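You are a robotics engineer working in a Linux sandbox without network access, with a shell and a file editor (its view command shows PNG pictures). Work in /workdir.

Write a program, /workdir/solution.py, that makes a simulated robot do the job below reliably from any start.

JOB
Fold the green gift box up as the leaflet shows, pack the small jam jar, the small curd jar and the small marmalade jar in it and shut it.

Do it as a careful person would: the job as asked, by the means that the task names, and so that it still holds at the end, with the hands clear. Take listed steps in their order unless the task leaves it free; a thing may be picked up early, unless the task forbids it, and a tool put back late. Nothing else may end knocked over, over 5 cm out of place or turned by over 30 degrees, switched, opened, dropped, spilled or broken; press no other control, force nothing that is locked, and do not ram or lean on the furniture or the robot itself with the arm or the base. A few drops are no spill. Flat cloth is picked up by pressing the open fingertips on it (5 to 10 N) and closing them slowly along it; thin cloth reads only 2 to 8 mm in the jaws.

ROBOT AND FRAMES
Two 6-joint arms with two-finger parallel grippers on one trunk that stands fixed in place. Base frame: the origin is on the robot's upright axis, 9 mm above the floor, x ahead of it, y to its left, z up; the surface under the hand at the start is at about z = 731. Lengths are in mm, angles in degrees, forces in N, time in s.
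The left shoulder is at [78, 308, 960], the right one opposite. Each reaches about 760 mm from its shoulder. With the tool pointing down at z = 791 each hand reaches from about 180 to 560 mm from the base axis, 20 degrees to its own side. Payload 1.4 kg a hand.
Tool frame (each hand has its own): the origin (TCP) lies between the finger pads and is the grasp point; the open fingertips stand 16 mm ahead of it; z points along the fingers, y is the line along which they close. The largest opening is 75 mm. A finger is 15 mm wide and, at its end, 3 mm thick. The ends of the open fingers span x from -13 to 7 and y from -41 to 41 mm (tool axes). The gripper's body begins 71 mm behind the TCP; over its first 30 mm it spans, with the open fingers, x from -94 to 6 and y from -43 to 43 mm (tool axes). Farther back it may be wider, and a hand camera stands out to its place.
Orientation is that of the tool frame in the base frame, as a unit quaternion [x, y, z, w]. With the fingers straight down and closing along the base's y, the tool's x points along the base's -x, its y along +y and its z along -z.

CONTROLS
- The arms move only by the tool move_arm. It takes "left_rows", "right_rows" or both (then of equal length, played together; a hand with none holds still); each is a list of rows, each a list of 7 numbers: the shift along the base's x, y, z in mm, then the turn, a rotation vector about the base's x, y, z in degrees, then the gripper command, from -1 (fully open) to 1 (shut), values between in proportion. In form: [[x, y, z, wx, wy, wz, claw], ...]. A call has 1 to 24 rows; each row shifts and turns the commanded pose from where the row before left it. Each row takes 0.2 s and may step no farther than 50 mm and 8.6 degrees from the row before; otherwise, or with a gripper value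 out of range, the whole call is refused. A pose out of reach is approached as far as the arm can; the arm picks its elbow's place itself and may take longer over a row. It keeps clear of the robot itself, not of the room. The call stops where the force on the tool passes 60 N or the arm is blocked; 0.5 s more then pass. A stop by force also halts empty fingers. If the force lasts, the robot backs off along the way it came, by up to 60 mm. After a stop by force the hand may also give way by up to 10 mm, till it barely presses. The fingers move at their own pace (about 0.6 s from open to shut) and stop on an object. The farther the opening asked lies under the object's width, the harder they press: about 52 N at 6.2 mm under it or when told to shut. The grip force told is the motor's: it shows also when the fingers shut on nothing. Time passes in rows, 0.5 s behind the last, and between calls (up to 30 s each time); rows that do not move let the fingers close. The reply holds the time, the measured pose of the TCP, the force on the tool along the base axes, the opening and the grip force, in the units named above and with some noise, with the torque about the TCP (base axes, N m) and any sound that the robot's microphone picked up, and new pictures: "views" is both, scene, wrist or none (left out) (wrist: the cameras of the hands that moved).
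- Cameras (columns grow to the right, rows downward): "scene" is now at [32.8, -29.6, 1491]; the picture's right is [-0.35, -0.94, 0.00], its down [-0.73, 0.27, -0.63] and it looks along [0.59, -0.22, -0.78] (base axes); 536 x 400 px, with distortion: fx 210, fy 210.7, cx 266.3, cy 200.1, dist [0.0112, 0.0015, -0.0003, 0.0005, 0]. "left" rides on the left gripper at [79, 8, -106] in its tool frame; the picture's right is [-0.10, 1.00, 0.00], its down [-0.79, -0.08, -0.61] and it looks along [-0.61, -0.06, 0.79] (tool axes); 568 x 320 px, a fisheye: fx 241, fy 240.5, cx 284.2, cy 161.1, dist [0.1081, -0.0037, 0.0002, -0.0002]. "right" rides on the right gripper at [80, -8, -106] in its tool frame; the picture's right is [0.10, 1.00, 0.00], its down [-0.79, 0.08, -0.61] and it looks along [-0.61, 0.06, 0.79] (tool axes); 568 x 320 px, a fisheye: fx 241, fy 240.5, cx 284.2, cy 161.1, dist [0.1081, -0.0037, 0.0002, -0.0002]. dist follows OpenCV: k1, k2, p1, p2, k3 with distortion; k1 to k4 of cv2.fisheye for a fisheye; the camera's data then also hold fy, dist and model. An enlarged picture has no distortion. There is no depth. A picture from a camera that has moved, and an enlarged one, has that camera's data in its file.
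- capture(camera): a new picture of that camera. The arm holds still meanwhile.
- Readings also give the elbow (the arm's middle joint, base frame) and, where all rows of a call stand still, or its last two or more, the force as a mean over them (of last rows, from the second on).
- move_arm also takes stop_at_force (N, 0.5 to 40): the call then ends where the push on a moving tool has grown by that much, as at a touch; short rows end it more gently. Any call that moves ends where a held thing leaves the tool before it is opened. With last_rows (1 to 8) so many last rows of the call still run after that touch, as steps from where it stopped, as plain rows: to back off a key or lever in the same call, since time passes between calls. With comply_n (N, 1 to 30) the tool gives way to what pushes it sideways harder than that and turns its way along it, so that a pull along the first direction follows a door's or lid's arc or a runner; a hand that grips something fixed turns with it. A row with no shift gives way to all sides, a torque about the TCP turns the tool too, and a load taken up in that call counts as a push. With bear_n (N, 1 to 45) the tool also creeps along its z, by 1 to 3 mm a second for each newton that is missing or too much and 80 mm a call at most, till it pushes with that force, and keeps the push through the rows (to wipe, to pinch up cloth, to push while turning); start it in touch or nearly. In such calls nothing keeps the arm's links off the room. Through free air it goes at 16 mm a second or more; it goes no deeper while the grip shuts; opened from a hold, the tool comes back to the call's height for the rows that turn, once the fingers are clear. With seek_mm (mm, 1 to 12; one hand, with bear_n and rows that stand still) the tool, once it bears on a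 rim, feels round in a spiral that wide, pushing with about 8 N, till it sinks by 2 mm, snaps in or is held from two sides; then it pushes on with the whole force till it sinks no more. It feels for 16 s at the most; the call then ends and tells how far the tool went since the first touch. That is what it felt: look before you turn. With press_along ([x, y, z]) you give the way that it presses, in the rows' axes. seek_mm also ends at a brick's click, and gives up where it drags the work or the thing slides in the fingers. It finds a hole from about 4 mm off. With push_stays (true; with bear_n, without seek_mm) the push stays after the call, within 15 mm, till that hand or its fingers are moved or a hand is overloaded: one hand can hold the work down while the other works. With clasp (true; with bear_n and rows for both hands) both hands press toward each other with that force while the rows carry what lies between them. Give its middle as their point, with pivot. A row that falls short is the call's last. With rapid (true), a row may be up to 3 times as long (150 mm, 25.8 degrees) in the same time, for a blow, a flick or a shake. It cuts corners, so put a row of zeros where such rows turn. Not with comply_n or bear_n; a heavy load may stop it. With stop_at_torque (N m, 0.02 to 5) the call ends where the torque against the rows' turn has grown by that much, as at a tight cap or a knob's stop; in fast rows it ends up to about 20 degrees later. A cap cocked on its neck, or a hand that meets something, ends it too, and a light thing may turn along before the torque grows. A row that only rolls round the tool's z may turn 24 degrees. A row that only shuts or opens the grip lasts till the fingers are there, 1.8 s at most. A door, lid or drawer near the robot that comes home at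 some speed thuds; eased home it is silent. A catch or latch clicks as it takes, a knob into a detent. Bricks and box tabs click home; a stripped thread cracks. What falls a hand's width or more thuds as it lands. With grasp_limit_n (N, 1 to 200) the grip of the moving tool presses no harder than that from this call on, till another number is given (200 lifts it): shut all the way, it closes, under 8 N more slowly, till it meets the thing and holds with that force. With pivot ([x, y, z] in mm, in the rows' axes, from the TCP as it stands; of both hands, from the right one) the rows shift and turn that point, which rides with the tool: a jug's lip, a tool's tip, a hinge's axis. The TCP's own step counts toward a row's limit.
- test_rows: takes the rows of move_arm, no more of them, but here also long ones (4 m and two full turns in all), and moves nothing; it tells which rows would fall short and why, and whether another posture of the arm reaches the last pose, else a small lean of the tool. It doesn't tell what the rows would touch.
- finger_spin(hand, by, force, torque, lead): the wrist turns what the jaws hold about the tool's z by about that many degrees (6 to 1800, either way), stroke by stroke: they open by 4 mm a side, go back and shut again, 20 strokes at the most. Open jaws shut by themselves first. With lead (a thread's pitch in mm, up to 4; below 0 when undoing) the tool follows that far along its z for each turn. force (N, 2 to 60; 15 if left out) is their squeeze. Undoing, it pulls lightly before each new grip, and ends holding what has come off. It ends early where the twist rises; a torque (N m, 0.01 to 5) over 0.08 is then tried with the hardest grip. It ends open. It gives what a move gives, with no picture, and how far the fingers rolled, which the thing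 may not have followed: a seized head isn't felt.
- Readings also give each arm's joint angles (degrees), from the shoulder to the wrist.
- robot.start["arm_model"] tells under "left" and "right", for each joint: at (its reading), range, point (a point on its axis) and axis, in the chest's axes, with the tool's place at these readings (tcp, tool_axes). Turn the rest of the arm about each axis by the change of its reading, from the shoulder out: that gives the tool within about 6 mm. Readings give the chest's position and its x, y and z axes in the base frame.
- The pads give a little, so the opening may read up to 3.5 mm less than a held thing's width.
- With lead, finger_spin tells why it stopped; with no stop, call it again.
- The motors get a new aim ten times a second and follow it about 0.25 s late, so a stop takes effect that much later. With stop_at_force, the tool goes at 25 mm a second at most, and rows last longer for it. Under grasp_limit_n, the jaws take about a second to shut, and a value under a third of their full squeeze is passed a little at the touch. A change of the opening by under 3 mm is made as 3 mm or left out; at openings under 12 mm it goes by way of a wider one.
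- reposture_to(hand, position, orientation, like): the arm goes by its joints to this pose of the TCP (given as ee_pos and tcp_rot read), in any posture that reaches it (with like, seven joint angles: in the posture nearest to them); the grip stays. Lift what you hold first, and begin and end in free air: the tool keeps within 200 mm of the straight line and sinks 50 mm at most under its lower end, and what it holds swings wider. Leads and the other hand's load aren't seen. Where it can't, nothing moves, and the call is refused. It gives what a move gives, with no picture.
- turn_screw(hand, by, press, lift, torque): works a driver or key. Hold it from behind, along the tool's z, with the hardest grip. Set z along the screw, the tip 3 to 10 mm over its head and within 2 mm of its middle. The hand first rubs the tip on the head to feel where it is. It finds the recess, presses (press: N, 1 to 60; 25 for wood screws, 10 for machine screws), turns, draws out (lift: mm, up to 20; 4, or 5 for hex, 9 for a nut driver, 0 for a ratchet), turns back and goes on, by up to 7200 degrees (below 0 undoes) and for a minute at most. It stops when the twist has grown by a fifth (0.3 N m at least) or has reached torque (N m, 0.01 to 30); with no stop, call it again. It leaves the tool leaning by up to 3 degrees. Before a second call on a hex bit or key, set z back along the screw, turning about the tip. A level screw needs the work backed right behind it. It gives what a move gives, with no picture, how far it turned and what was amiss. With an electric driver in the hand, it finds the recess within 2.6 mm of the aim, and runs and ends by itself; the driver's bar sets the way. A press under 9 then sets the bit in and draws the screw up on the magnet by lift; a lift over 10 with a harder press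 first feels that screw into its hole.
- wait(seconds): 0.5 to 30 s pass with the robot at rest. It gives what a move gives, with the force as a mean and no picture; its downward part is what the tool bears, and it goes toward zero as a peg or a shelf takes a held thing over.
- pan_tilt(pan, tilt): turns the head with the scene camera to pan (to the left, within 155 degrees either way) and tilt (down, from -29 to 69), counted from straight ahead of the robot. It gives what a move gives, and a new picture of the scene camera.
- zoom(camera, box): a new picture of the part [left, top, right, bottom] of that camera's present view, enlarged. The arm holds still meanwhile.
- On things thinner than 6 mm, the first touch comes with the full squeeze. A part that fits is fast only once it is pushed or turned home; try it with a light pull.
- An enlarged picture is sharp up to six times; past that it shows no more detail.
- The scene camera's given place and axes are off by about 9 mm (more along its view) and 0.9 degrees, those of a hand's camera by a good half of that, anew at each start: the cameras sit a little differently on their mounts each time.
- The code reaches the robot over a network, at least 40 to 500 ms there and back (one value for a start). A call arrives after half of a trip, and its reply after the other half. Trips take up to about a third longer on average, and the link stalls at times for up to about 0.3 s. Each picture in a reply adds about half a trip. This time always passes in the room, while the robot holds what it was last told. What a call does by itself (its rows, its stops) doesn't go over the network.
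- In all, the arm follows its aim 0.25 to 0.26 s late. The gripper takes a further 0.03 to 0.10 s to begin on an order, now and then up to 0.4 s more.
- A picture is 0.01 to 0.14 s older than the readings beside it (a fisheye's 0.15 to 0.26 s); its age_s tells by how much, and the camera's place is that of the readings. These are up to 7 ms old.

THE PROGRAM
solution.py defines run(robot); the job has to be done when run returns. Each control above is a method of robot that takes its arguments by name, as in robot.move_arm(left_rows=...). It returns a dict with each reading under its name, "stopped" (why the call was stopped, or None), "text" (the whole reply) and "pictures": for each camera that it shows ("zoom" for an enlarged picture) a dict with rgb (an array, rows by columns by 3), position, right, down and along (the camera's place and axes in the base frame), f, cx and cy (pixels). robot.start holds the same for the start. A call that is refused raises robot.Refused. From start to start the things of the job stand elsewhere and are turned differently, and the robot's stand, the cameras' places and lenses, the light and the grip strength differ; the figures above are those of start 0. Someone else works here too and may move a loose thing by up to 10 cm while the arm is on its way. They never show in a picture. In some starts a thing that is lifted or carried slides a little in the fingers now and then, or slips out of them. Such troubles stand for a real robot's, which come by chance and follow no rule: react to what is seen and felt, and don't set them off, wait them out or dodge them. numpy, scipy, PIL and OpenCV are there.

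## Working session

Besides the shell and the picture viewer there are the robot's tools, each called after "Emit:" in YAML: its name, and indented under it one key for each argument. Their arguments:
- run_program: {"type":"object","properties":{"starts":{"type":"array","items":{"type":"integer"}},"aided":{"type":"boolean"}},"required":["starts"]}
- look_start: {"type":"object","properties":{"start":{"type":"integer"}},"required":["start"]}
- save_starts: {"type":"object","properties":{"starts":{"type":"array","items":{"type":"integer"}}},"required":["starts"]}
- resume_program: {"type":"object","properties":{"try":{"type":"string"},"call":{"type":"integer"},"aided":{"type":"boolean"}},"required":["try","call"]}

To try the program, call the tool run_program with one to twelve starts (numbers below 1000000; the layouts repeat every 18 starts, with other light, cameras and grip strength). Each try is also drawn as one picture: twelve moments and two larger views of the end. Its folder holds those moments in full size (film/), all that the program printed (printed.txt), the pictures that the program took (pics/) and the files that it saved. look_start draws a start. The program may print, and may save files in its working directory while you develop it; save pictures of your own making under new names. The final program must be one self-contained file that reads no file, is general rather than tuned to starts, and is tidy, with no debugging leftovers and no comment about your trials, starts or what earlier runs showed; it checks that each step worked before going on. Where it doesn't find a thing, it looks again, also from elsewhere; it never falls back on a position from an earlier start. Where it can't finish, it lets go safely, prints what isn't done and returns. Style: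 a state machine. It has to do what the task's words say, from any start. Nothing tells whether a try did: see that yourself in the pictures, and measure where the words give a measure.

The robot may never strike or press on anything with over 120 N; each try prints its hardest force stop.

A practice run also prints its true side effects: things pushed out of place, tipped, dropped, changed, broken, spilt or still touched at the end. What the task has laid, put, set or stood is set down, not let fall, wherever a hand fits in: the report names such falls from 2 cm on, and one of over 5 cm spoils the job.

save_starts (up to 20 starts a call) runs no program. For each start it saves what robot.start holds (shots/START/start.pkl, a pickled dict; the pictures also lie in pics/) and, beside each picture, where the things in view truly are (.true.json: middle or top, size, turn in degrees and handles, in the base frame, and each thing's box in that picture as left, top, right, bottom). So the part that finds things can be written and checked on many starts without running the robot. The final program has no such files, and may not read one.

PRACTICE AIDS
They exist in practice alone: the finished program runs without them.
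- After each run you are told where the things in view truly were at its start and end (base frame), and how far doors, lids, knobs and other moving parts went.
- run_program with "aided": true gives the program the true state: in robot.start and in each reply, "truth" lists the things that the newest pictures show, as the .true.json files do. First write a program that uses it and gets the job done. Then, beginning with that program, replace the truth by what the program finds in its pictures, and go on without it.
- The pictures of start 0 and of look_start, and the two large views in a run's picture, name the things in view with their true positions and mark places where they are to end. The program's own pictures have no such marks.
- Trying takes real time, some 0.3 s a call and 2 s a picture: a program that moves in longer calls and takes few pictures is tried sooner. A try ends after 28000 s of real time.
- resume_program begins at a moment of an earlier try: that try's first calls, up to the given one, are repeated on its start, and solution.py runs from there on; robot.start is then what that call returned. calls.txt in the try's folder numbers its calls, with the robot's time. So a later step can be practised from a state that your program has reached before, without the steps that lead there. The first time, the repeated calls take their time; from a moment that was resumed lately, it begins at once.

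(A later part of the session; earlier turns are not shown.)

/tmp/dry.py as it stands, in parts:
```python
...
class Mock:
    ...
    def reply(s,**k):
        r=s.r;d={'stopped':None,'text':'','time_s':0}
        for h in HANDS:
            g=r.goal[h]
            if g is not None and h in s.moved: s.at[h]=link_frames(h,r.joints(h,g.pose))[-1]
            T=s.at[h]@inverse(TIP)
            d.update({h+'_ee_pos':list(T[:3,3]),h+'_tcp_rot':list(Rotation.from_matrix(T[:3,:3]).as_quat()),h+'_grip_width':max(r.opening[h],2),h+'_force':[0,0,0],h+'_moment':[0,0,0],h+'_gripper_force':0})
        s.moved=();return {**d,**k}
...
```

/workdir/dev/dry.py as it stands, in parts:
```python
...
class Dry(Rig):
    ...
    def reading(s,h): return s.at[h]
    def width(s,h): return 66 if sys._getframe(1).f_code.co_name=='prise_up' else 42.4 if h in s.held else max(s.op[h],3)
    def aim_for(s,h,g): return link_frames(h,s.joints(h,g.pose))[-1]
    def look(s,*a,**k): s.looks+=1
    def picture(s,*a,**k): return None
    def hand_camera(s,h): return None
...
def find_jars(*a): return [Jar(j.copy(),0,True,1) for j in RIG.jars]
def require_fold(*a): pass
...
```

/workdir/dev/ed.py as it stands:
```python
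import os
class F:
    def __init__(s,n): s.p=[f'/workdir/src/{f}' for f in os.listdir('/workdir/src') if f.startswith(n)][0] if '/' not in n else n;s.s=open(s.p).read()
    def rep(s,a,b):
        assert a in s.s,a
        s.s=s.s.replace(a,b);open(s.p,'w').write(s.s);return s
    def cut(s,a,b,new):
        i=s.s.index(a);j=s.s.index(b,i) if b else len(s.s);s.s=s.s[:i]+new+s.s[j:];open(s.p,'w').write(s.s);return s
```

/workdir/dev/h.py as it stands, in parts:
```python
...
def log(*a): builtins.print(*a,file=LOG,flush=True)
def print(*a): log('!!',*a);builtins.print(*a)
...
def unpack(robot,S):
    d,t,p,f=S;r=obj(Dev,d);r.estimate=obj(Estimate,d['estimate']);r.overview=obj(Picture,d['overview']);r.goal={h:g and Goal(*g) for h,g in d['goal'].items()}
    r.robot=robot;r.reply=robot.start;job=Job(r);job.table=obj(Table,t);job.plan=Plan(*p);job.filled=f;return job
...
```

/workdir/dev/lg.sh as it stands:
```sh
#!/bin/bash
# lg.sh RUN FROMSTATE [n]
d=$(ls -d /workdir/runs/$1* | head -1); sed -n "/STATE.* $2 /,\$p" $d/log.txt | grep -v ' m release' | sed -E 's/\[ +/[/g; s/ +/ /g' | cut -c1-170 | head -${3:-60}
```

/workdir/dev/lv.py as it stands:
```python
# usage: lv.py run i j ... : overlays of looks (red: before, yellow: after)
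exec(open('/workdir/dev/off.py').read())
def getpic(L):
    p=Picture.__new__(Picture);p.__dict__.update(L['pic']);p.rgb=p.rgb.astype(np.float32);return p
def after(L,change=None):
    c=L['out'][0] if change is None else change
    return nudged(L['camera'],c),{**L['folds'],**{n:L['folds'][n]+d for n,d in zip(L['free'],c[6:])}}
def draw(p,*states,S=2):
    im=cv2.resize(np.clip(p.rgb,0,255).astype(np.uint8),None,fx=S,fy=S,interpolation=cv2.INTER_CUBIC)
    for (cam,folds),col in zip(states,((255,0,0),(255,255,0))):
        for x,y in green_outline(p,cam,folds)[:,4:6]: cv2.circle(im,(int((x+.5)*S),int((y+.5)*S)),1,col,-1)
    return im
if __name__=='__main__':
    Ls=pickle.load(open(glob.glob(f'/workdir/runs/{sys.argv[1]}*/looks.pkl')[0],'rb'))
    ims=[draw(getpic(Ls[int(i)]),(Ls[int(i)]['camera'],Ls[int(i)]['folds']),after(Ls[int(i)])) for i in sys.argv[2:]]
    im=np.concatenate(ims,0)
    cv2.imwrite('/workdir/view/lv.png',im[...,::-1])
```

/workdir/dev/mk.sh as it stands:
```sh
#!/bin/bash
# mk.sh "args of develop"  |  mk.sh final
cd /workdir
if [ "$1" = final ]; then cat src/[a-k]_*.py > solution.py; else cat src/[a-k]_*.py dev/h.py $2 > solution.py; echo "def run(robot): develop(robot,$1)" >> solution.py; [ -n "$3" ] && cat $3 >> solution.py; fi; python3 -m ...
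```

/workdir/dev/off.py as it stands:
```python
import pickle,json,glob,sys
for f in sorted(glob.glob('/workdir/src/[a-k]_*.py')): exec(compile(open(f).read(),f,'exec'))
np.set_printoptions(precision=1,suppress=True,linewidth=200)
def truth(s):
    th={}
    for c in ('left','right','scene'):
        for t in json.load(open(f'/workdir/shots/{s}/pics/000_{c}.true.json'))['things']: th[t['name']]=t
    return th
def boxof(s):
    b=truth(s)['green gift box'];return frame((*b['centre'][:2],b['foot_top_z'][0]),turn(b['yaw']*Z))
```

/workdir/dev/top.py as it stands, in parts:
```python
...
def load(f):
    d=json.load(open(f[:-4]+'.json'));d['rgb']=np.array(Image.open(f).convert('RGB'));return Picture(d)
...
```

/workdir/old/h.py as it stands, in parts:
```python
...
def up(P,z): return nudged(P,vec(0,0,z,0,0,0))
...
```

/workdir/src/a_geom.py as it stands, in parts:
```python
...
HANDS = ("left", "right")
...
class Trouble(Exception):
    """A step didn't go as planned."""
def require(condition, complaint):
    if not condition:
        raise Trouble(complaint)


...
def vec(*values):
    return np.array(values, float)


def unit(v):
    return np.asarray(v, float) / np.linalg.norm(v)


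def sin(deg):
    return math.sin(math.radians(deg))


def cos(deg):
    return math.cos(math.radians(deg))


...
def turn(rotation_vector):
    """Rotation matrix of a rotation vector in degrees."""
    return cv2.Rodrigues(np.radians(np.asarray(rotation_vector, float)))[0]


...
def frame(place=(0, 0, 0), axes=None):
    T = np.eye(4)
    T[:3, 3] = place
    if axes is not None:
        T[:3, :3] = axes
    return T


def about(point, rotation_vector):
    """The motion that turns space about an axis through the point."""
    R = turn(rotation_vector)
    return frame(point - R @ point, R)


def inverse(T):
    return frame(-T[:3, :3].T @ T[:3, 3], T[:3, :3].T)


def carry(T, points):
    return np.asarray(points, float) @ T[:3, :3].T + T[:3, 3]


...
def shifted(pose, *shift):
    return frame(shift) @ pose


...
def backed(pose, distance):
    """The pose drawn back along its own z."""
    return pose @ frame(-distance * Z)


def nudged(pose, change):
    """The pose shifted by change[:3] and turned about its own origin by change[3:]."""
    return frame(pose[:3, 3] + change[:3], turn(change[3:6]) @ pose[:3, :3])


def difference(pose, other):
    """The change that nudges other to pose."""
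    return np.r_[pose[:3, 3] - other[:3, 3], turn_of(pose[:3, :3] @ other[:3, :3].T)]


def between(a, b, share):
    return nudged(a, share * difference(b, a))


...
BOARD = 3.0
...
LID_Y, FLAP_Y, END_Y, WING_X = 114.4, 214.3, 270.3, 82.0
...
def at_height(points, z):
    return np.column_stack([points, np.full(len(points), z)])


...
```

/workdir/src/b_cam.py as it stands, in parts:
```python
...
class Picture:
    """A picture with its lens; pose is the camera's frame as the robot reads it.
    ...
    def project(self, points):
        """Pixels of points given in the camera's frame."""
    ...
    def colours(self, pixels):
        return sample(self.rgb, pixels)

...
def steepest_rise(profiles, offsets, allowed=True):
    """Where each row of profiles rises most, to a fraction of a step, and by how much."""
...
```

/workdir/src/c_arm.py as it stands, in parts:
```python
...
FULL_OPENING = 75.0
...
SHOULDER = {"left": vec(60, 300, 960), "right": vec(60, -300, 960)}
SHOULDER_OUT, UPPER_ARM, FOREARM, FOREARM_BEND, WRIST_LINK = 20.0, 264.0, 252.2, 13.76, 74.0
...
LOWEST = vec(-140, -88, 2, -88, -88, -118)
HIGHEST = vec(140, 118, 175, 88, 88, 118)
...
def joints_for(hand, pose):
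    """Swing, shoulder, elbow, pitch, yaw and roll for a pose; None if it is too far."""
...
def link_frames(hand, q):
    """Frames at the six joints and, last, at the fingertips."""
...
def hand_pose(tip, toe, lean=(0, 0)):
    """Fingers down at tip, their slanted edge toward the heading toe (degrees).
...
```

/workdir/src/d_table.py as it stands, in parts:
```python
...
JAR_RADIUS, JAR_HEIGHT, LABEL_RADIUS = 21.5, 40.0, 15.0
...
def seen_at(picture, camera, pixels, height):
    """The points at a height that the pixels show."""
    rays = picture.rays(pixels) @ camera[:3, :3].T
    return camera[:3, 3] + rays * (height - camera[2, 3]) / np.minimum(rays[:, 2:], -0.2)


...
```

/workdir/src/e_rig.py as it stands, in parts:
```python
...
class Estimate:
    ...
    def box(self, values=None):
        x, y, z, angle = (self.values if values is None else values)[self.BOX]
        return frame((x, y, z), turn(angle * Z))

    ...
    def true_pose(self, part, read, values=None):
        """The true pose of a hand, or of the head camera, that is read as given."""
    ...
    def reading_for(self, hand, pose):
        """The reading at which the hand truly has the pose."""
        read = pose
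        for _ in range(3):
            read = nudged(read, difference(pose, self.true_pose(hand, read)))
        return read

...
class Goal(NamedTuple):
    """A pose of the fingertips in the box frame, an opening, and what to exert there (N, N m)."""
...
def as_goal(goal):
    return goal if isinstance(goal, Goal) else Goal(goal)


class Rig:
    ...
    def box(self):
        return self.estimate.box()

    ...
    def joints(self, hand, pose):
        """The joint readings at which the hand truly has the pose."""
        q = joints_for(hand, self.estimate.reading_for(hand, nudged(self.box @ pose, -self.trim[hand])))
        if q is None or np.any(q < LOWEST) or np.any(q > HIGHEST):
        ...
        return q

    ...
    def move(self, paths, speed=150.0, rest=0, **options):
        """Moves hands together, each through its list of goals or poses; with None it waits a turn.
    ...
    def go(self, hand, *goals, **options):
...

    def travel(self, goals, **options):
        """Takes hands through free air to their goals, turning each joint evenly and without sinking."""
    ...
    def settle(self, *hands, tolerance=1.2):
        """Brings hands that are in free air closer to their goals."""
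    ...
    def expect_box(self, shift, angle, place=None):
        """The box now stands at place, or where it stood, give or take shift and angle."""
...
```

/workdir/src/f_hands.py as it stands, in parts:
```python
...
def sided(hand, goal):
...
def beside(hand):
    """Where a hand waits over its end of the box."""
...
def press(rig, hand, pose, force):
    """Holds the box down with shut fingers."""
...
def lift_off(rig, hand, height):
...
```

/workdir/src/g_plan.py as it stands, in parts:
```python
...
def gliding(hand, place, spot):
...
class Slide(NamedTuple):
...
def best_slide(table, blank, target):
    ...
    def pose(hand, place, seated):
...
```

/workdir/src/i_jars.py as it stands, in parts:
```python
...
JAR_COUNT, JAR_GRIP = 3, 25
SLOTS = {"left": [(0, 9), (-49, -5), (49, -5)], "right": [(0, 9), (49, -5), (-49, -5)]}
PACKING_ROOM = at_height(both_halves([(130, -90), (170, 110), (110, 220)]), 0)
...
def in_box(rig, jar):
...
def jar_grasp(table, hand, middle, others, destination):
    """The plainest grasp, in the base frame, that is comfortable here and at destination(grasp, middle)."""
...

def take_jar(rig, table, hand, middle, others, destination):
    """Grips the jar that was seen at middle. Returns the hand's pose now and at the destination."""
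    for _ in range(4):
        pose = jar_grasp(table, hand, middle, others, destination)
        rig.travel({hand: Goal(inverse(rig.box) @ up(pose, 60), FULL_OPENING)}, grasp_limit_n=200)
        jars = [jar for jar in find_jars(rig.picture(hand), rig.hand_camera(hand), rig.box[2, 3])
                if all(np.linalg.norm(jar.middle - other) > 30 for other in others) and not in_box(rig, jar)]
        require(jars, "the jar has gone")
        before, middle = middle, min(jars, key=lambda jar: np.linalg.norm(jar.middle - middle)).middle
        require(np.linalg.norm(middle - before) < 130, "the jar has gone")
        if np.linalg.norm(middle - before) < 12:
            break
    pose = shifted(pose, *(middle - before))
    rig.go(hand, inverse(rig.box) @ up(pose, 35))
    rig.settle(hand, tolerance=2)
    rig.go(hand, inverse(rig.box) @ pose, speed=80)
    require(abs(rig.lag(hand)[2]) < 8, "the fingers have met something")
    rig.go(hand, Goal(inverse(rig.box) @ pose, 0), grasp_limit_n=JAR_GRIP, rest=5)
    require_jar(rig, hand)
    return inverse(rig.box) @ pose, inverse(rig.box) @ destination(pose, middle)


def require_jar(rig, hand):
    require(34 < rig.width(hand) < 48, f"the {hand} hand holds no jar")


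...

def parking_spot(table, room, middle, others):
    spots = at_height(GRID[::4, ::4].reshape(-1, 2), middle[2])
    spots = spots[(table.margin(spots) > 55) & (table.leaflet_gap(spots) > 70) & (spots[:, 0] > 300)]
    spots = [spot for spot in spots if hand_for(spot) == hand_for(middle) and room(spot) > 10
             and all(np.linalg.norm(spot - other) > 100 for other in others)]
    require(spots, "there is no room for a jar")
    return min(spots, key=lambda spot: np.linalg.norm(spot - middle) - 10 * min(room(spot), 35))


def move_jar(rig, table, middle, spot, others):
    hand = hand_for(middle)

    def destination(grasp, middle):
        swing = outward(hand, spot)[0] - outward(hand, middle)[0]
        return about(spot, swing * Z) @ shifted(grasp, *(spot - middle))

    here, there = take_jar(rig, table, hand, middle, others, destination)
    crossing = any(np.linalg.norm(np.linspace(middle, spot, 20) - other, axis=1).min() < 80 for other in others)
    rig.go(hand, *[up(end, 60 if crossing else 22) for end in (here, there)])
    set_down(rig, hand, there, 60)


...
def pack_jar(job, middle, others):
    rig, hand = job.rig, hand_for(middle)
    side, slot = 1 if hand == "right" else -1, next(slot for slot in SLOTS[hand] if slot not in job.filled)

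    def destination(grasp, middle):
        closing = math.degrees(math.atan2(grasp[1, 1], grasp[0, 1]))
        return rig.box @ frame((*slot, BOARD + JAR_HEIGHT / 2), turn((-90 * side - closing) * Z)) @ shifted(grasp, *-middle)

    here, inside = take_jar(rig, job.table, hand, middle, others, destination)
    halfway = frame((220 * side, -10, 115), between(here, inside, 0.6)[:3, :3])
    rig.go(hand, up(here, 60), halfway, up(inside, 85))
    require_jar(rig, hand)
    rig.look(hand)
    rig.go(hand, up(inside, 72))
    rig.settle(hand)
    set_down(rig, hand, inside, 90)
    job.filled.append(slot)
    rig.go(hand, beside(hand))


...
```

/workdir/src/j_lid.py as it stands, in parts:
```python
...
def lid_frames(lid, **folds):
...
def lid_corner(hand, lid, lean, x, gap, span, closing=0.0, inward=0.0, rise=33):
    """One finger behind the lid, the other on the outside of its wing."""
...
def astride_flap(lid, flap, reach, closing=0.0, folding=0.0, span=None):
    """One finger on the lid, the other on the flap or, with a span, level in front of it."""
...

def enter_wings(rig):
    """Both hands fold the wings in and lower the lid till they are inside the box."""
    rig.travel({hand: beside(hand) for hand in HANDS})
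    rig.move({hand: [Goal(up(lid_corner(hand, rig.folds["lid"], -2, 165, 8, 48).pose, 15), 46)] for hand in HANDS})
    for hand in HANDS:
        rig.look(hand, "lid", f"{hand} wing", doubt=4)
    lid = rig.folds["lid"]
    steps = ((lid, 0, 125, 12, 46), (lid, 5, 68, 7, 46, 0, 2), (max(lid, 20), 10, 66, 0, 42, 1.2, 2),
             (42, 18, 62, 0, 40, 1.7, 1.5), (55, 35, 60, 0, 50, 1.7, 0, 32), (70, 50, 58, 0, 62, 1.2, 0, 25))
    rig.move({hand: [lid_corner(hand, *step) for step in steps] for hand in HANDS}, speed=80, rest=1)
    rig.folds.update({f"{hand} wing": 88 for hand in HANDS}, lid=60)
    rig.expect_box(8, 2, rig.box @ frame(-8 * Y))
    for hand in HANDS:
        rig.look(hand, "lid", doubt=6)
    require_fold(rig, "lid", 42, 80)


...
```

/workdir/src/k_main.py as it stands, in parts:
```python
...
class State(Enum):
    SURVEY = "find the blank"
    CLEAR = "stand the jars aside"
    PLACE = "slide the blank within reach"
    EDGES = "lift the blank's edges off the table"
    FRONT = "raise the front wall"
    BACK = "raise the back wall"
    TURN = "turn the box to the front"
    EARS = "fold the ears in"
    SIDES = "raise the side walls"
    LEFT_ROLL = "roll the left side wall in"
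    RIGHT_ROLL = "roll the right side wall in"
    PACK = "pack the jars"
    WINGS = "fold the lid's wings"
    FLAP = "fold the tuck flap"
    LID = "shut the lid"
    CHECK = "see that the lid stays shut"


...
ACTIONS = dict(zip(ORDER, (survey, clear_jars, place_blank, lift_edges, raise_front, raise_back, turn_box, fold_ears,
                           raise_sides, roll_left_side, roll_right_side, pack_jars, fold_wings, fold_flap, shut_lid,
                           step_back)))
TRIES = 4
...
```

View /workdir/view/m.png

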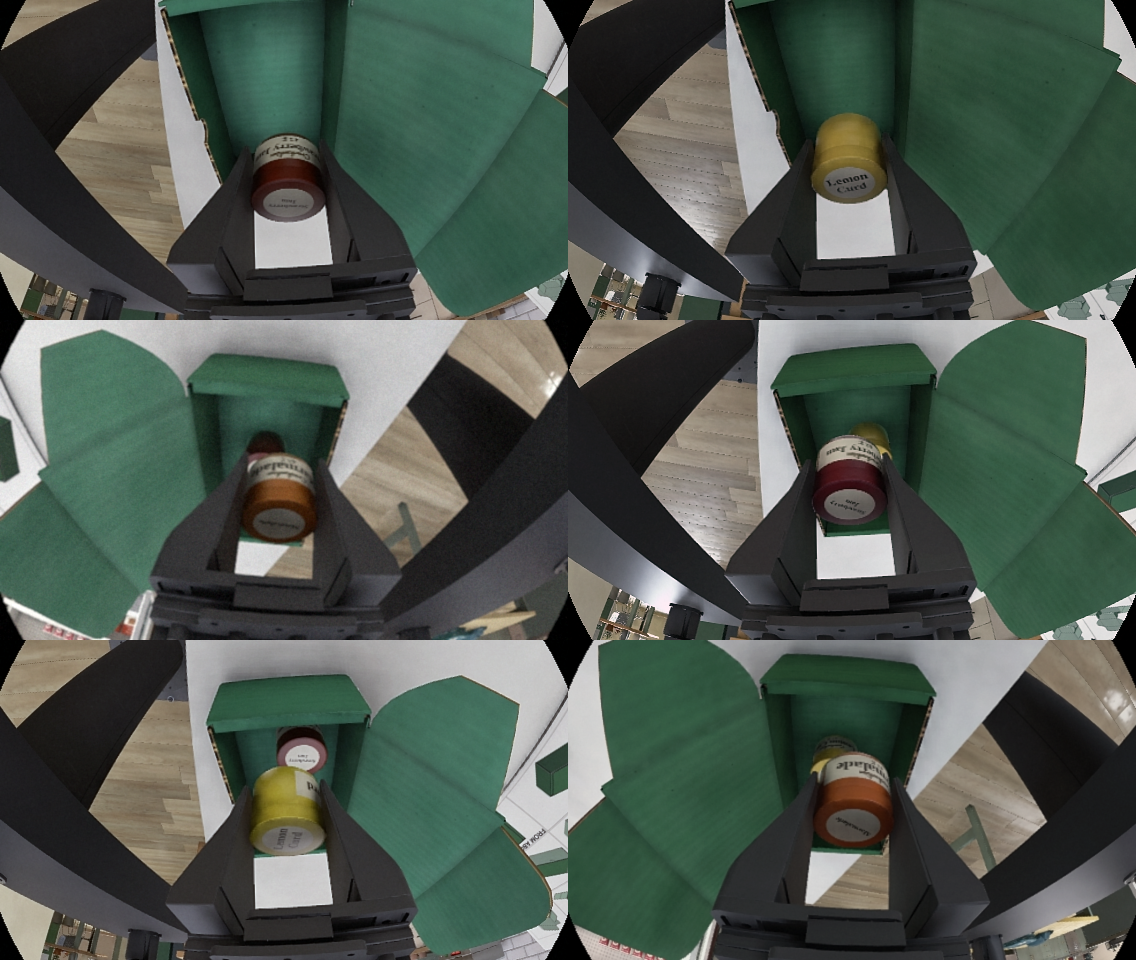

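```bash
cd /workdir && cat > /tmp/v.py <<'E'
exec(open('/workdir/dev/off.py').read())
import sys
for run in sorted(glob.glob(f'/workdir/runs/{sys.argv[1]}*')):
    for l in open(run+'/log.txt'):
        if l.startswith('STATE') and 'WINGS' in l:
            x,y,a=map(float,re.search(r'box (\S+) (\S+) (\S+)',l).groups());B=frame((x,y,0),turn(a*Z))
            print(run[-7:],*sorted([carry(inverse(B),eval(m))[:2].round().tolist() for m in re.findall(r'\[[^]]*\]',l)]))
E
cp /tmp/v.py dev/jp.py; python3 dev/jp.py 098; sed -n 1,54p src/b_cam.py | grep -n "def \|self\.[a-z_]* =" | head -20; ls runs/098_start0/pics/030*
```

```text
_start1 [-49.0, -7.0] [0.0, 6.0] [53.0, -15.0]
start10 [-48.0, -10.0] [-3.0, 7.0] [47.0, -9.0]
_start2 [-48.0, -9.0] [-0.0, 6.0] [45.0, -10.0]
_start5 [-49.0, -7.0] [1.0, 8.0] [49.0, -9.0]
_start8 [-51.0, -10.0] [1.0, 13.0] [40.0, -10.0]
_start9 [-52.0, -11.0] [-4.0, 5.0] [47.0, -11.0]
11:    def __init__(self, data, gains=1.0, card=0.12):
12:        self.card = card
13:        self.rgb = (np.asarray(data["rgb"]) * gains).astype(np.float32)
14:        self.height, self.width = self.rgb.shape[:2]
16:        self.pose = frame(data["position"], Rotation.from_matrix(axes).as_matrix())
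17:        self.focal = vec(data["f"], data.get("fy", data["f"]))
18:        self.centre = vec(data["cx"], data["cy"])
19:        self.model = data.get("model")
20:        self.dist = np.asarray(data.get("dist", np.zeros(5)), float)
22:    def project(self, points):
26:        if self.model == "fisheye":
41:    def rays(self, pixels):
45:        undo = cv2.fisheye.undistortPoints if self.model == "fisheye" else cv2.undistortPoints
49:    def holds(self, pixels, margin):
51:        if self.model == "fisheye":
runs/098_start0/pics/030_left.json
runs/098_start0/pics/030_left.png
```

```bash
cd /workdir && python3 - <<'E'
import sys;sys.path.insert(0,'dev')
from ed import F
f=F('d_t')
f.rep('''        rim = seen_at(picture, camera, hole, height + JAR_HEIGHT)[:, :2]
        centre = np.linalg.lstsq(at_height(2 * rim, 1.0), (rim ** 2).sum(1), rcond=None)[0][:2]
        radii = np.linalg.norm(rim - centre, axis=1)
''','''        centre, radii = circle_through(seen_at(picture, camera, hole, height + JAR_HEIGHT)[:, :2])
''')
f.rep('''def jar_outline(''','''def circle_through(points):
    """The centre of the circle that fits points of a plane, and their distances from it."""
    centre = np.linalg.lstsq(at_height(2 * points, 1.0), (points ** 2).sum(1), rcond=None)[0][:2]
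    return centre, np.linalg.norm(points - centre, axis=1)


def jar_outline(''')
f.rep('''def distinct(jars):''','''def label_rim(picture, camera, top):
    """The centre and the radius of the label on a lid that is taken to lie at about top."""
    spokes, steps = vec(*[(cos(angle), sin(angle), 0) for angle in range(0, 360, 10)]), np.arange(10, 20, 0.3)
    pixels = picture.project(carry(inverse(camera), top + np.kron(spokes, steps[:, None])))
    red, _, blue = picture.colours(pixels).T
    radii, _ = steepest_rise((red - 1.3 * blue).reshape(len(spokes), -1), steps)
    rim = (top + spokes * radii[:, None])[:, :2]
    for count in (36, 30, 26, 26):
        centre, radii = circle_through(rim[:count])
        rim = rim[np.argsort(abs(np.linalg.norm(rim - centre, axis=1) - np.median(radii)))]
    return vec(*centre, top[2]), radii


def distinct(jars):''')
E
cat > dev/jr.py <<'E'
exec(open('/workdir/dev/off.py').read())
import os;os.chdir('/tmp');exec(open('/workdir/dev/h.py').read());print=builtins.print
class R: start={}
for run in sorted(glob.glob(f'/workdir/runs/{sys.argv[1]}*')):
    S=pickle.load(open(run+'/states.pkl','rb'));ks=[k for k in S if S[k][0]=='WINGS'] or [max(S)]
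    r=unpack(R,S[ks[0]][1]).rig;out=[]
    for f in sorted(glob.glob(run+'/pics/*t.json')):
        h='left' if 'left' in f else 'right';d=json.load(open(f));d['rgb']=cv2.imread(f[:-4]+'png')[...,::-1]
        p=Picture(d,r.gains[h],r.card);H=r.estimate.true_pose(h,p.pose@inverse(r.nominal_mount[h]));cam=H@r.mount[h]
        if not 55<H[2,3]-r.box[2,3]<110 or np.linalg.norm(H[:2,3]-r.box[:2,3])<100: continue
        for j in find_jars(p,cam,r.box[2,3]):
            if np.linalg.norm(j.middle[:2]-H[:2,3])<45:
                c,ra=label_rim(p,cam,j.middle+20*Z);out.append(f"{f[-14:-5].strip('/')[:5]} h{j.hue:.0f}{'' if j.upright else '!'} {ra.mean():.2f}~{ra.std():.2f}")
    print(run[-7:],*out,sep=' | ')
E
python3 dev/jr.py 098
```

```text
_start0 | 014_l h48 13.55~0.08 | 030_l h11 12.68~0.09 | 032_l h13 12.79~0.12 | 057_l h12 12.17~0.10 | 059_l h15 12.43~0.12
_start1 | 014_l h1 14.58~0.06 | 029_l h45 14.42~0.11 | 375_l h0 14.51~0.10 | 389_l h-1 14.64~0.06 | 409_l h44 14.51~0.06 | 429_r h22 14.58~0.04
start10 | 014_l h48 14.46~0.05 | 029_l h4 14.47~0.06 | 048_r h19 14.42~0.05 | 383_l h3 14.47~0.05 | 397_r h19 14.42~0.04 | 410_l h1 14.55~0.04 | 430_r h19 14.66~0.05 | 451_l h48 14.49~0.06
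_start2 | 016_r h18 14.52~0.05 | 031_l h43 14.27~0.05 | 048_l h-4 14.35~0.05 | 364_r h18 14.41~0.05 | 378_l h43 14.39~0.05 | 394_l h43 14.42~0.04 | 416_l h-4 14.48~0.04 | 438_r h18 14.48~0.04
_start3 | 014_r h21 14.36~0.07 | 029_l h46 14.66~0.04 | 048_l h0 14.92~0.07
_start5 | 014_r h26 14.43~0.05 | 016_r h26 14.47~0.05 | 406_r h26 14.39~0.05 | 419_l h50 14.51~0.04 | 439_r h26 14.49~0.07 | 461_l h3 14.48~0.06
_start8 | 014_r h25 14.70~0.06 | 016_r h25 14.74~0.07 | 034_l h10 14.43~0.05 | 050_l h53 14.43~0.05 | 052_l h52 14.52~0.04 | 390_r h25 14.77~0.07 | 407_l h11 14.45~0.08 | 421_l h10 14.50~0.05 | 443_r h25 14.81~0.07 | 465_l h50 14.44~0.05
_start9 | 014_r h12 14.50~0.04 | 029_l h-2 14.70~0.05 | 045_l h40 14.53~0.06 | 356_l h-1 14.99~0.08 | 368_l h-3 14.78~0.04 | 389_l h40 14.70~0.07 | 408_r h12 14.54~0.06
```

```bash
cd /workdir && dev/lg.sh 098_start3 PLACE 30; cat > /tmp/v.py <<'E'
exec(open('/workdir/dev/off.py').read())
import os;os.chdir('/tmp');exec(open('/workdir/dev/h.py').read());print=builtins.print
class R: start={}
S=pickle.load(open('/workdir/runs/098_start3/states.pkl','rb'));job=unpack(R,S[max(S)][1]);r=job.rig
print(r.estimate.values[22:40],r.trim)
s=best_slide(job.table,r.box,job.plan.sideways);print(s.corners,len(s.path),s.remaining)
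for h in HANDS:
  for z in (0,70):
    p=up(gliding(h,r.box,s.corners[h][0]),z);print(h,p[:3,3],joints_for(h,p),joints_for(h,r.estimate.reading_for(h,p)))
E
python3 /tmp/v.py
```

```text
STATE 50 PLACE box 482 21 -122 jam[462, 408, 757] cur[561, 368, 757] mar[347, -419, 757]
 51 m slide_blank L[2 -121 69] lag[-2 -2 1] F[0 0 0] w0.0 R[129 121 70] lag[1 2 0] F[0 0 0] w0.0
 52 look slide_blank l #3 312/319 err[-11.5 8. ] 0.6
 53 look slide_blank r #4 284/289 err[-10.8 6.6] 0.6
 54 m slide_blank L[0 -122 11] lag[0 -1 1] F[0 0 -1] w0.0 R[131 122 11] lag[-1 1 2] F[0 0 1] w0.0
 55 m slide_blank L[0 -126 0] lag[0 3 0] F[0 0 -5] w0.0 R[131 122 -3] lag[-1 1 4] F[0 0 -3] w0.0
 56 m slide_blank L[-2 -103 0] lag[2 -5 -1] F[1 3 -3] w0.0 R[108 120 -3] lag[-2 -2 0] F[-4 -1 -3] w0.0
 57 m slide_blank L[-32 -94 0] lag[-2 -7 -1] F[-1 2 -2] w0.0 R[186 4 -4] lag[8 -6 -1] F[1 -3 -3] w0.0
 58 m slide_blank L[-38 -116 0] lag[4 16 -1] F[0 -2 -5] w0.0 R[203 -7 -4] lag[-8 5 -1] F[3 -3 -4] w0.0
 59 m slide_blank L[-39 -115 79] lag[1 -1 1] F[0 0 2] w0.0 R[203 -8 76] lag[0 1 0] F[0 0 2] w0.0
 60 look slide_blank l #5 306/326 err[-16.2 -3.1] 0.3
 61 look slide_blank r #6 355/382 err[-13.4 -0.1] -0.3
 61 m slide_blank L[5 -128 78] lag[-5 5 -8] F[0 0 2] w0.0 R[197 54 79] lag[-104 165 -8] F[0 0 2] w0.0
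!! Trying to slide the blank within reach: the right hand can't reach its place.
STATE 69 PLACE box 486 14 -142 jam[462, 408, 757] cur[561, 368, 757] mar[347, -419, 757]
 70 m find_box_again L[-85 -473 240] lag[0 0 0] F[0 0 0] w14.1 R[456 222 240] lag[-2 1 0] F[0 0 1] w14.1
 72 look find_box_again s #7 558/576 err[-8.3 3.4] -0.3
 72 m slide_blank L[-79 -473 240] lag[79 350 -170] F[0 0 0] w14.1 R[462 222 240] lag[-369 -3 -169] F[0 0 1] w14.1
!! Trying to slide the blank within reach: the right hand can't reach its place.
END 77 State.PLACE box 486 14 -142 cpu 8
[  0.   -1.    3.3  -6.5   0.1   1.5   1.4   1.    0.2  -0.2   0.9   0.1 -18.1   2.5   1.4   0.2  -1.4   0. ] {'left': array([ -5.1, -10.2,  -0.2,   0. ,  -0. ,  -0. ]), 'right': array([-0.1, -1.3,  0.3,  0. , -0.1, -0.1])}
{'left': array([[  -0., -123.],
       [  -0., -108.]]), 'right': array([[ 93., 219.],
       [ 82., 211.]])} 7 0.0
left [397.3 111.2 730.5] [-26.3  49.3  89.8  40.9  -0.  -26.3] [-26.   48.   90.   39.4   2.5 -33.3]
left [397.3 111.2 800.5] [-26.3  41.5  86.   52.5  -0.  -26.3] [-26.   40.2  86.1  51.1   2.5 -33.3]
right [ 533.  -216.2  730.9] [ 9.2 68.4 51.1 56.9 -0.1  9.2] [ 8.5 76.6 32.4 70.7 -0.2  7. ]
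right [ 533.  -216.2  800.9] [ 9.2 63.7 44.2 68.5 -0.1  9.2] None
```

```bash
cd /workdir && cut -c1-230 runs/086_start10/printed.txt | head -40; for s in 1 5 10; do dev/lg.sh 098_start$s LID 10 | sed -n 6,10p; done
```

```text
  look l 155/182 err [1.5 1.2] 0.1 lid=-9/-12 lw=54/54
  look r 154/181 err [1.6 1.3] 0.0 lid=-10/-12 rw=52/53
445 wings in L[-79.2 -11.1  87.5] F[ 2. -1. -2.] w51 R[ 75.1 -15.8  87.8] F[ 2. -2. -2.] w51 box 392 13 750 -93  rw=88 lw=88 rt=94 lt=93 ri=85 ro=90 li=86 lo=90 lfe=89 rfe=89 lid=45
  look l 155/201 err [ 2.7 -1.4] 0.4 lid=47/45
  look r 153/204 err [1.9 1.4] 0.0 lid=47/45
449 kept L[-82.3  -9.1  93.2] F[ 2. -1. -2.] w62 R[ 80.2 -15.4  92. ] F[ 1. -1. -1.] w62 box 375 15 750 -96  rw=88 lw=88 rt=94 lt=93 ri=85 ro=90 lo=90 li=86 lfe=89 lid=39 flap=66
MARK 449 
  look r 179/218 err [5.  1.9] -0.2 lid=38/39 flap=66/66
  look r 129/143 err [3.8 1.5] -0.1 lid=39/38 flap=65/66
455 taken R[ 39.9 -27.2 107.8] F[-0.  1. -3.] w59 box 375 16 750 -96  lw=88 lt=93 flap=75 rw=88 lid=50 lo=90 li=86 rt=94 lfe=89 ri=85 ro=90 front=90 back=91
  look l 152/196 err [ 4. -2.] -0.6 lid=49/50 flap=76/75
MARK 457 
  look l 125/189 err [ 3.7 -1.4] -0.2
MARK 461 
463 (52, 100, 36, 0, 2, 3) R[ 39.6 -22.6 100.9] F[ 0.  2. -3.] w54 box 375 15 750 -96  lw=88 lt=93 lo=90 li=86 lfe=89 flap=94 rw=88 lid=53 rt=94 ri=85 ro=90 front=90 back=91
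465 (52, 122, 38, 0, 3, 5) R[ 40.  -16.6  98.2] F[-0.  4. -4.] w43 box 375 15 750 -96  lw=88 lt=93 lo=90 li=86 lfe=89 flap=116 rw=88 lid=55 rt=94 ri=85 ro=90 front=90
467 (64, 118, 38, 0, 4, 5) R[ 41.6 -19.1  84.6] F[-0.  4. -4.] w43 box 375 15 750 -96  lw=88 lt=93 lo=90 rw=88 li=86 flap=120 lfe=89 rt=94 lid=61 ri=85 ro=90 front=90
469 (76, 100, 38, 55, 4) R[ 40.7 -30.8  82.6] F[-1. -2. -5.] w53 box 375 15 750 -96  lt=93 lw=89 lo=90 li=86 lfe=90 rw=89 flap=104 rt=94 lid=69 ri=85 ro=90 front=89 back=91
471 (90, 90, 38, 55, 4) R[ 40.3 -33.9  67.8] F[-1. -0. -7.] w53 box 375 15 750 -96  lt=93 lw=89 lo=90 li=86 lfe=90 rt=94 rw=89 lid=85 flap=94 ri=85 front=89 ro=90 back=91
473 (91, 90, 38, 55, 14) R[ 43.5 -35.   60.5] F[ -0.  -1. -13.] w53 box 375 15 750 -96  lt=93 lw=89 lo=90 li=86 lfe=89 rt=94 rw=89 lid=92 ri=85 flap=88 front=89 ro=90 back=91
MARK 473 
477 released R[ 42.9 -39.4 143.6] F[0. 0. 0.] w65 box 376 15 750 -96  lt=93 lw=89 lo=90 li=86 lfe=89 lid=92 rt=94 flap=88 front=89 back=91 rw=89 ri=85 ro=90
482 end box 376 15 750 -96  lt=93 lw=89 lo=90 li=86 lfe=89 rt=94 lid=91 ro=90 rw=89 ri=85 flap=88 front=89 back=91
MARK 482 
 424 m enter_wings L[-81 -13 75] lag[0 -1 -1] F[-1 0 -2] w61.6 R[87 -10 72] lag[-5 -5 1] F[-1 -1 -2] w62.0
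 425 look enter_wings l #78 109/134 err[-4.9 -7.3] -0.3 lid=66
 426 look enter_wings r #79 118/147 err[-4.5 -5.4] -0.1 lid=65
 427 m leave_lid R[195 -16 141] lag[-5 1 -1] F[-1 1 -2] w62.0
 428 look leave_lid r #80 124/136 err[-3. -2.5] 0.3 lid=64/65 flap=69/67
 454 m enter_wings L[-81 -15 74] lag[-1 1 -1] F[-1 0 -1] w62.5 R[80 -17 75] lag[2 2 -2] F[1 0 -2] w62.0
 455 look enter_wings l #90 92/118 err[-7.1 -3.5] -0.6 lid=61
 456 look enter_wings r #91 144/182 err[-7.2 -1.8] -0.5 lid=60
 457 m leave_lid R[189 -16 140] lag[1 1 0] F[1 0 0] w61.8
 458 look leave_lid r #92 147/163 err[-6.4 -0.8] -0.1 lid=59/60 flap=64/63
 442 m enter_wings L[-83 -11 73] lag[2 -3 1] F[0 -1 -1] w61.9 R[81 -16 74] lag[1 1 -1] F[1 0 -1] w62.2
 443 look enter_wings l #76 147/178 err[0.2 -5.7] -0.3 lid=64
 444 look enter_wings r #77 166/196 err[1. -4.4] -0.1 lid=64
 445 m leave_lid R[191 -16 139] lag[-1 1 1] F[0 0 0] w62.0
 446 look leave_lid r #78 156/173 err[1.3 -1.6] 0.4 lid=63/64 flap=64/63
```

```bash
cd /workdir && python3 - <<'E'
import sys;sys.path.insert(0,'dev')
from ed import F
f=F('d_t')
f.cut('def label_rim(','def distinct(jars):','''def ranged(picture, camera, middle):
    """Where a jar that is taken to be at middle is, by the size of the label on its lid; None without one."""
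    spokes, steps = vec(*[(cos(angle), sin(angle), 0) for angle in range(0, 360, 10)]), np.arange(9, 20, 0.3)
    eye, top = camera[:3, 3], middle + JAR_HEIGHT / 2 * Z
    for _ in range(3):
        pixels = picture.project(carry(inverse(camera), top + np.kron(spokes, steps[:, None])))
        red, _, blue = picture.colours(pixels).T
        radii, _ = steepest_rise((red - 1.3 * blue).reshape(len(spokes), -1), steps)
        rim = (top + spokes * radii[:, None])[:, :2]
        for count in (36, 30, 26, 26):
            centre, radii = circle_through(rim[:count])
            rim = rim[np.argsort(abs(np.linalg.norm(rim - centre, axis=1) - np.median(radii)))]
        top = eye + (vec(*centre, top[2]) - eye) * LABEL_RADIUS / radii.mean()
    return top - JAR_HEIGHT / 2 * Z if radii.std() < 0.5 else None


''')
f.rep('21.5, 40.0, 15.0','21.5, 40.0, 14.5')
f.rep('abs(radii.mean() - LABEL_RADIUS) < 3 ','abs(radii.mean() - LABEL_RADIUS) < 3.5 ')
f=F('e_')
f.cut('    def joints(self, hand, pose):','    def aim_for(','''    def joints(self, hand, pose):
        """The joint readings at which the hand truly has the pose, leant a little where the arm needs it."""
        pose = nudged(self.box @ pose, -self.trim[hand])
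        across = unit(np.cross(pose[:3, 3] - SHOULDER[hand], Z))
        for lean in sorted(range(-12, 13, 2), key=abs):
            q = joints_for(hand, self.estimate.reading_for(hand, about(pose[:3, 3], lean * across) @ pose))
            if q is not None and np.all((LOWEST < q) & (q < HIGHEST)) and q[2] > FOREARM_BEND + 18:
                return q
        raise Trouble(f"the {hand} hand can't reach its place")

''')
f.cut('''        self.aim.update({hand: self.reading(hand) for hand in steps[0]})''','    def go(','''        lost_touch = re.search(r"row (\\d+).*left the tool", reply["stopped"] or "")
        count = max(1, int(lost_touch[1]) - 1) if lost_touch else 1
        for hand, (aim, _) in steps[count - 1].items():
            self.aim[hand] = between(self.reading(hand), aim, LOAD_LEFT if lost_touch else 0)
        require(lost_touch, f"a move was stopped: {reply['stopped'] or 'out of reach'}")
        return count

''')
f.rep('''where the hand has come to rest
''','''where the hand has come to rest
LOAD_LEFT = 0.15  # the share of its push that an arm keeps when its aim is reset to its reading
''')
f.cut('    def travel(','    def settle(','''    def travel(self, goals, **options):
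        """Takes hands through free air to their goals, turning each joint evenly and without sinking.

        Where they come to rest tells how far the robot's own aim has drifted from the one kept here.
        """
        paths = {}
        for hand, goal in goals.items():
            ends = self.pose(hand), as_goal(goal).pose
            postures = np.linspace(joints_for(hand, self.reading(hand)), self.joints(hand, ends[1]), 5)[1:-1]
            poses = [self.pose_at(hand, link_frames(hand, q)[-1]) for q in postures]
            lowest = min(end[2, 3] for end in ends)
            paths[hand] = [up(pose, max(0, lowest - pose[2, 3])) for pose in poses] + [goal]
        self.move(paths, speed=200, **options)
        for hand in goals:
            drift = difference(self.reading(hand), link_frames(hand, self.wanted[hand])[-1])
            size = np.linalg.norm(drift[:3])
            require(size < 30, f"something is in the {hand} arm's way")
            self.aim[hand] = nudged(self.aim[hand], drift * np.interp(size, (2, 8), (0.25, 0.9)))

''')
f.cut('    def pose(self, hand):','    def lag(','''    def pose_at(self, hand, read):
        """The hand's true pose in the box frame at a reading."""
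        return inverse(self.box) @ nudged(self.estimate.true_pose(hand, read), self.trim[hand])

    def pose(self, hand):
        return self.pose_at(hand, self.reading(hand))

''')
E
cat >> /tmp/v.py <<'E'
E
cat > /tmp/v.py <<'E'
exec(open('/workdir/dev/lv.py').read().split("if __name__")[0])
for run in sorted(glob.glob('/workdir/runs/098*')):
    Ls=pickle.load(open(f'{run}/looks.pkl','rb'));L=open(f'{run}/log.txt').read().split('\n')
    for k,l in enumerate(L):
        if 'look pack_jar' in l:
            i=int(re.search(r'#(\d+)',l)[1]);cam,_=after(Ls[i]);p=getpic(Ls[i])
            tip,lag=[np.array(m.split(),float) for m in re.findall(r'\[([^]]*)\]',L[k-1])[:2]]
            x=min((0,49,-49),key=lambda x:abs(x-tip[0]));m=vec(x,-5 if x else 9,23+85)-lag
            m=carry(cam@inverse(Ls[i]['camera']),m)
            print(run[-7:],x,*[(lambda r:None if r is None else r-m)(ranged(p,cam,m+d)) for d in (0*X,4*X,-4*X,4*Z,-4*Z)])
E
python3 /tmp/v.py
```

```text
_start1 0 [6.1 0.5 0.4] [4.1 0.7 2.3] None [4.  0.7 2.3] None
_start1 -49 [3.6 0.9 2.6] [3.7 0.9 2.5] [2.9 0.9 3.1] [3.6 0.9 2.6] None
_start1 49 [1.1 0.6 1.8] [1.  0.6 1.7] [1.1 0.6 1.8] [0.9 0.6 1.6] [1.1 0.6 1.8]
start10 0 [ 0.6  0.3 -2.4] [ 0.9  0.3 -2.8] [ 0.8  0.3 -2.6] None [ 0.7  0.3 -2.6]
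start10 49 None None [-4.2  0.7  5.8] [-4.2  0.7  5.8] None
start10 -49 [ 2.5 -0.1  2.7] [ 2.4 -0.1  2.8] None [ 2.3 -0.1  2.9] None
_start2 0 [2.7 0.6 4.3] [3.6 0.5 3.8] None [3.7 0.5 3.7] None
_start2 -49 None [6.1 0.7 2.8] None [5.7 0.7 3.1] None
_start2 49 None None [-4.7  1.5  4.4] [-4.5  1.5  4.6] None
_start5 0 [ 2.9 -0.   1. ] [ 2.9 -0.   1. ] [2.7 0.1 1.1] [2.8 0.  1. ] [2.3 0.1 1.2]
_start5 49 [-2.3  0.6 -0.8] [-2.5  0.6 -1. ] [-2.6  0.6 -1. ] [-2.6  0.6 -1.1] [-2.6  0.6 -1. ]
_start5 -49 [ 3.8 -0.1  0.6] [ 3.8 -0.1  0.6] None [ 3.8 -0.1  0.6] None
_start8 0 None None None None None
_start8 49 None None None None None
_start8 -49 None None None None None
_start9 0 [ 1.9 -0.5  2. ] [ 1.9 -0.5  2. ] [ 2.3 -0.6  1.5] [ 1.7 -0.4  2.1] None
_start9 -49 [3.  0.7 1.9] [2.8 0.7 2. ] [3.4 0.5 1.5] [2.4 0.8 2.3] None
_start9 49 [-5.3  0.3  3.4] None [-5.6  0.4  3.3] [-5.4  0.4  3.4] None
```

```bash
cd /workdir && python3 - <<'E'
import sys;sys.path.insert(0,'dev')
from ed import F
f=F('i_')
f.rep('[(0, 9), (-49, -5), (49, -5)], "right": [(0, 9), (49, -5), (-49, -5)]','[(0, 9), (-49, -3), (49, -3)], "right": [(0, 9), (49, -3), (-49, -3)]')
f.cut('def take_jar(','    pose = shifted(pose, *(middle - before))','''def sight_jar(rig, hand, middle, others):
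    """Where the hand's camera sees the jar near middle. The size that it sees tells the hand's true height."""
    picture, camera = rig.picture(hand), rig.hand_camera(hand)
    seen = [jar.middle for jar in find_jars(picture, camera, rig.box[2, 3])
            if np.linalg.norm(jar.middle - middle) < 130 and not in_box(rig, jar)
            and all(np.linalg.norm(jar.middle - other) > 30 for other in others)]
    require(seen, "the jar has gone")
    rough = min(seen, key=lambda point: np.linalg.norm(point - middle))
    exact = ranged(picture, camera, rough)
    if exact is None or abs(exact[2] - rough[2]) > 25:
        return rough
    rig.trim[hand][2] += rough[2] - exact[2]
    return vec(*exact[:2], rough[2])


def take_jar(rig, table, hand, middle, others, destination):
    """Grips the jar that was seen at middle. Returns the hand's pose now and at the destination."""
    for _ in range(4):
        pose = jar_grasp(table, hand, middle, others, destination)
        rig.travel({hand: Goal(inverse(rig.box) @ up(pose, 60), FULL_OPENING)}, grasp_limit_n=200)
        before, middle = middle, sight_jar(rig, hand, middle, others)
        if np.linalg.norm(middle - before) < 12:
            break
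''')
f.cut('def require_jar(','def parking_spot(','''def holds_jar(rig, hand):
    return rig.opening[hand] == 0 and 34 < rig.width(hand) < 48


def require_jar(rig, hand):
    require(holds_jar(rig, hand), f"the {hand} hand holds no jar")


def set_down(rig, hand, pose, clear, tolerance=20):
    rig.go(hand, Goal(pose, push=-2 * Z), speed=50)
    require_jar(rig, hand)
    require(rig.lag(hand)[2] > -tolerance, "the jar has met something on its way down")
    rig.go(hand, Goal(pose, 53), None, None, up(pose, clear), grasp_limit_n=200)


@contextlib.contextmanager
def carrying(rig, hand, origin):
    """Whatever goes wrong on the way, a jar that is still held is stood back where it was."""
    try:
        yield
    except Trouble:
        if holds_jar(rig, hand):
            rig.go(hand, *[up(pose, 100 - pose[2, 3]) for pose in (rig.pose(hand), origin)], up(origin, 25))
            set_down(rig, hand, origin, 60)
        raise


''')
f.rep('''    rig.go(hand, *[up(end, 60 if crossing else 22) for end in (here, there)])
    set_down(rig, hand, there, 60)
''','''    with carrying(rig, hand, here):
        rig.go(hand, *[up(end, 60 if crossing else 24) for end in (here, there)])
        set_down(rig, hand, there, 60)
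''')
f.cut('    rig.go(hand, up(here, 60), halfway','    job.filled.append','''    with carrying(rig, hand, here):
        rig.go(hand, up(here, 60), halfway, up(inside, 85))
        require_jar(rig, hand)
        rig.look(hand)
        rig.go(hand, up(inside, 72), up(inside, 48), speed=80)
        rig.settle(hand, tolerance=2)
        set_down(rig, hand, inside, 90, tolerance=12)
''')
f=F('j_')
f.cut('def enter_wings(rig):','XXXX' ,'') if 0 else None
s=open('src/j_lid.py').read();s=s[:s.index('def enter_wings(rig):')]+'''def lid_states():
    """The ways in which the lid may stand once its wings and its flap are folded."""
    return [{"lid": lid, "flap": 90 if lid == 90 else 62, **{f"{hand} wing": 55 if lid < 30 else 88 for hand in HANDS}}
            for lid in (0, 22, 45, 60, 90)]


def look_at_lid(rig):
    rig.travel({hand: beside(hand) for hand in HANDS})
    for hand in HANDS:
        rig.look(hand, "lid", "flap", f"{hand} wing", doubt=6, otherwise=lid_states())


def lower_lid(job):
    """Both hands fold the wings in and lower the lid, till its crease keeps them inside the box."""
    rig = job.rig
    look_at_lid(rig)
    if rig.folds["lid"] < 35:
        rig.move({hand: [Goal(up(lid_corner(hand, rig.folds["lid"], -2, 165, 8, 48).pose, 15), 46)] for hand in HANDS})
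        for hand in HANDS:
            rig.look(hand, "lid", f"{hand} wing", doubt=4)
        lid = rig.folds["lid"]
        steps = ((lid, 0, 125, 12, 46), (lid, 5, 68, 7, 46, 0, 2), (max(lid, 20), 10, 66, 0, 42, 1.2, 2),
                 (42, 18, 62, 0, 40, 1.7, 1.5), (55, 35, 60, 0, 50, 1.7, 0, 32), (72, 50, 58, 0, 62, 1.2, 0, 25))
        rig.move({hand: [lid_corner(hand, *step) for step in steps] for hand in HANDS}, speed=80, rest=2)
        steps = ((52, 50, 62, 4, 64, 0, 0, 25), (42, 50, 70, 6, 66, 0, 0, 28), (42, 45, 140, 30, 66, 0, 0, 28))
        rig.move({hand: [lid_corner(hand, *step) for step in steps] for hand in HANDS}, speed=80)
        rig.folds.update({f"{hand} wing": 88 for hand in HANDS}, lid=50)
        rig.expect_box(10, 3, rig.box @ frame(-8 * Y))
        look_at_lid(rig)
    require_fold(rig, "lid", 35, 100)
    for hand in HANDS:
        require_fold(rig, f"{hand} wing", 76, 110)


def raise_lid(rig, hand):
    """Lifts the lid by a finger under its flap, so that the flap's edge will pass over the front wall."""
    def under(lid, x, gap, force=0.0):
        T = lid_frames(lid, flap=rig.folds["flap"])["flap"]
        return Goal(hand_pose(carry(T, (x, FLAP_Y + 26, BOARD + gap)), 90, (58, -12)), 0, -force * T[:3, 2])

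    lid = rig.folds["lid"]
    rig.go(hand, under(lid, 125, -5), under(lid, 95, 14))
    rig.go(hand, under(lid, 62, 16), under(36, 62, 10, 1.5), None, under(46, 62, 16), under(46, 125, 5), speed=60)
    rig.folds["lid"] = 47


def tuck_flap(job):
    """While the other hand holds the box, the flap is squeezed toward the lid and led down inside the front wall."""
    rig, hand, other = job.rig, "right", "left"

    def take_aim():
        above = astride_flap(rig.folds["lid"], rig.folds["flap"], 30)
        rig.go(hand, beside(hand), above._replace(pose=backed(above.pose, 45)))
        rig.look(hand, "lid", "flap")

    if job.failures[job.state]:
        look_at_lid(rig)
    if rig.folds["lid"] > 82:
        return
    press(rig, other, sided(other, hand_pose((90, -10, 66), 70, (20, -8))), 16)
    if rig.folds["lid"] > 52:
        raise_lid(rig, hand)
    take_aim()
    require_fold(rig, "lid", 30, 56)
    lid, flap = rig.folds["lid"], rig.folds["flap"]
    for step in ((lid, flap, 30), (lid, 80, 32, 0, 1), (lid, 100, 36, 0.5, 3), (lid, 124, 38, 2, 5)):
        rig.go(hand, astride_flap(*step), speed=60, rest=2)
    for step in ((64, 120, 38, 4, 5), (76, 100, 0, 4, 0, 55), (90, 90, 0, 4, 0, 55), (91, 90, 0, 14, 0, 55)):
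        rig.go(hand, astride_flap(*step), speed=60, rest=2)
    rig.go(hand, Goal(rig.pose(hand), 65))
    for side in (hand, other):
        lift_off(rig, side, 80)
    rig.folds.update(lid=90, flap=90)
    look_at_lid(rig)
    require_fold(rig, "lid", 82, 100)
'''
open('src/j_lid.py','w').write(s)
f=F('k_')
f.rep('''    LID = "shut the lid"
''','''    LID = "lower the lid with its wings inside"
    TUCK = "tuck the flap in"
''')
f.rep('''fold_flap, shut_lid,
                           step_back''','''fold_flap, lower_lid,
                           tuck_flap, step_back''')
E
cat dev/ed.py; echo "TRACE.update(lower_lid='right',tuck_flap='left',raise_lid='left')" > /tmp/x.py; dev/mk.sh "resume=('098_start2',425),most=2" /tmp/x.py; grep -h "STATE.*\(LID\|PACK\)" runs/098_start{1,5,8,10}/log.txt | cut -c1-30
```

```text
import os
class F:
    def __init__(s,n): s.p=[f'/workdir/src/{f}' for f in os.listdir('/workdir/src') if f.startswith(n)][0] if '/' not in n else n;s.s=open(s.p).read()
    def rep(s,a,b):
        assert a in s.s,a
        s.s=s.s.replace(a,b);open(s.p,'w').write(s.s);return s
    def cut(s,a,b,new):
        i=s.s.index(a);j=s.s.index(b,i) if b else len(s.s);s.s=s.s[:i]+new+s.s[j:];open(s.p,'w').write(s.s);return s
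STATE 322 PACK box 404 -1 -87 
STATE 419 LID box 411 -2 -86 l
STATE 459 LID box 412 -2 -86 l
STATE 352 PACK box 404 -12 -85
STATE 449 LID box 407 -16 -83 
STATE 489 LID box 400 -18 -81 
STATE 335 PACK box 381 4 -88 r
STATE 452 LID box 384 9 -93 lw
STATE 466 LID box 286 31 -89 l
STATE 329 PACK box 410 9 -91 r
STATE 437 LID box 414 7 -91 rw
STATE 477 LID box 420 8 -85 lw
```

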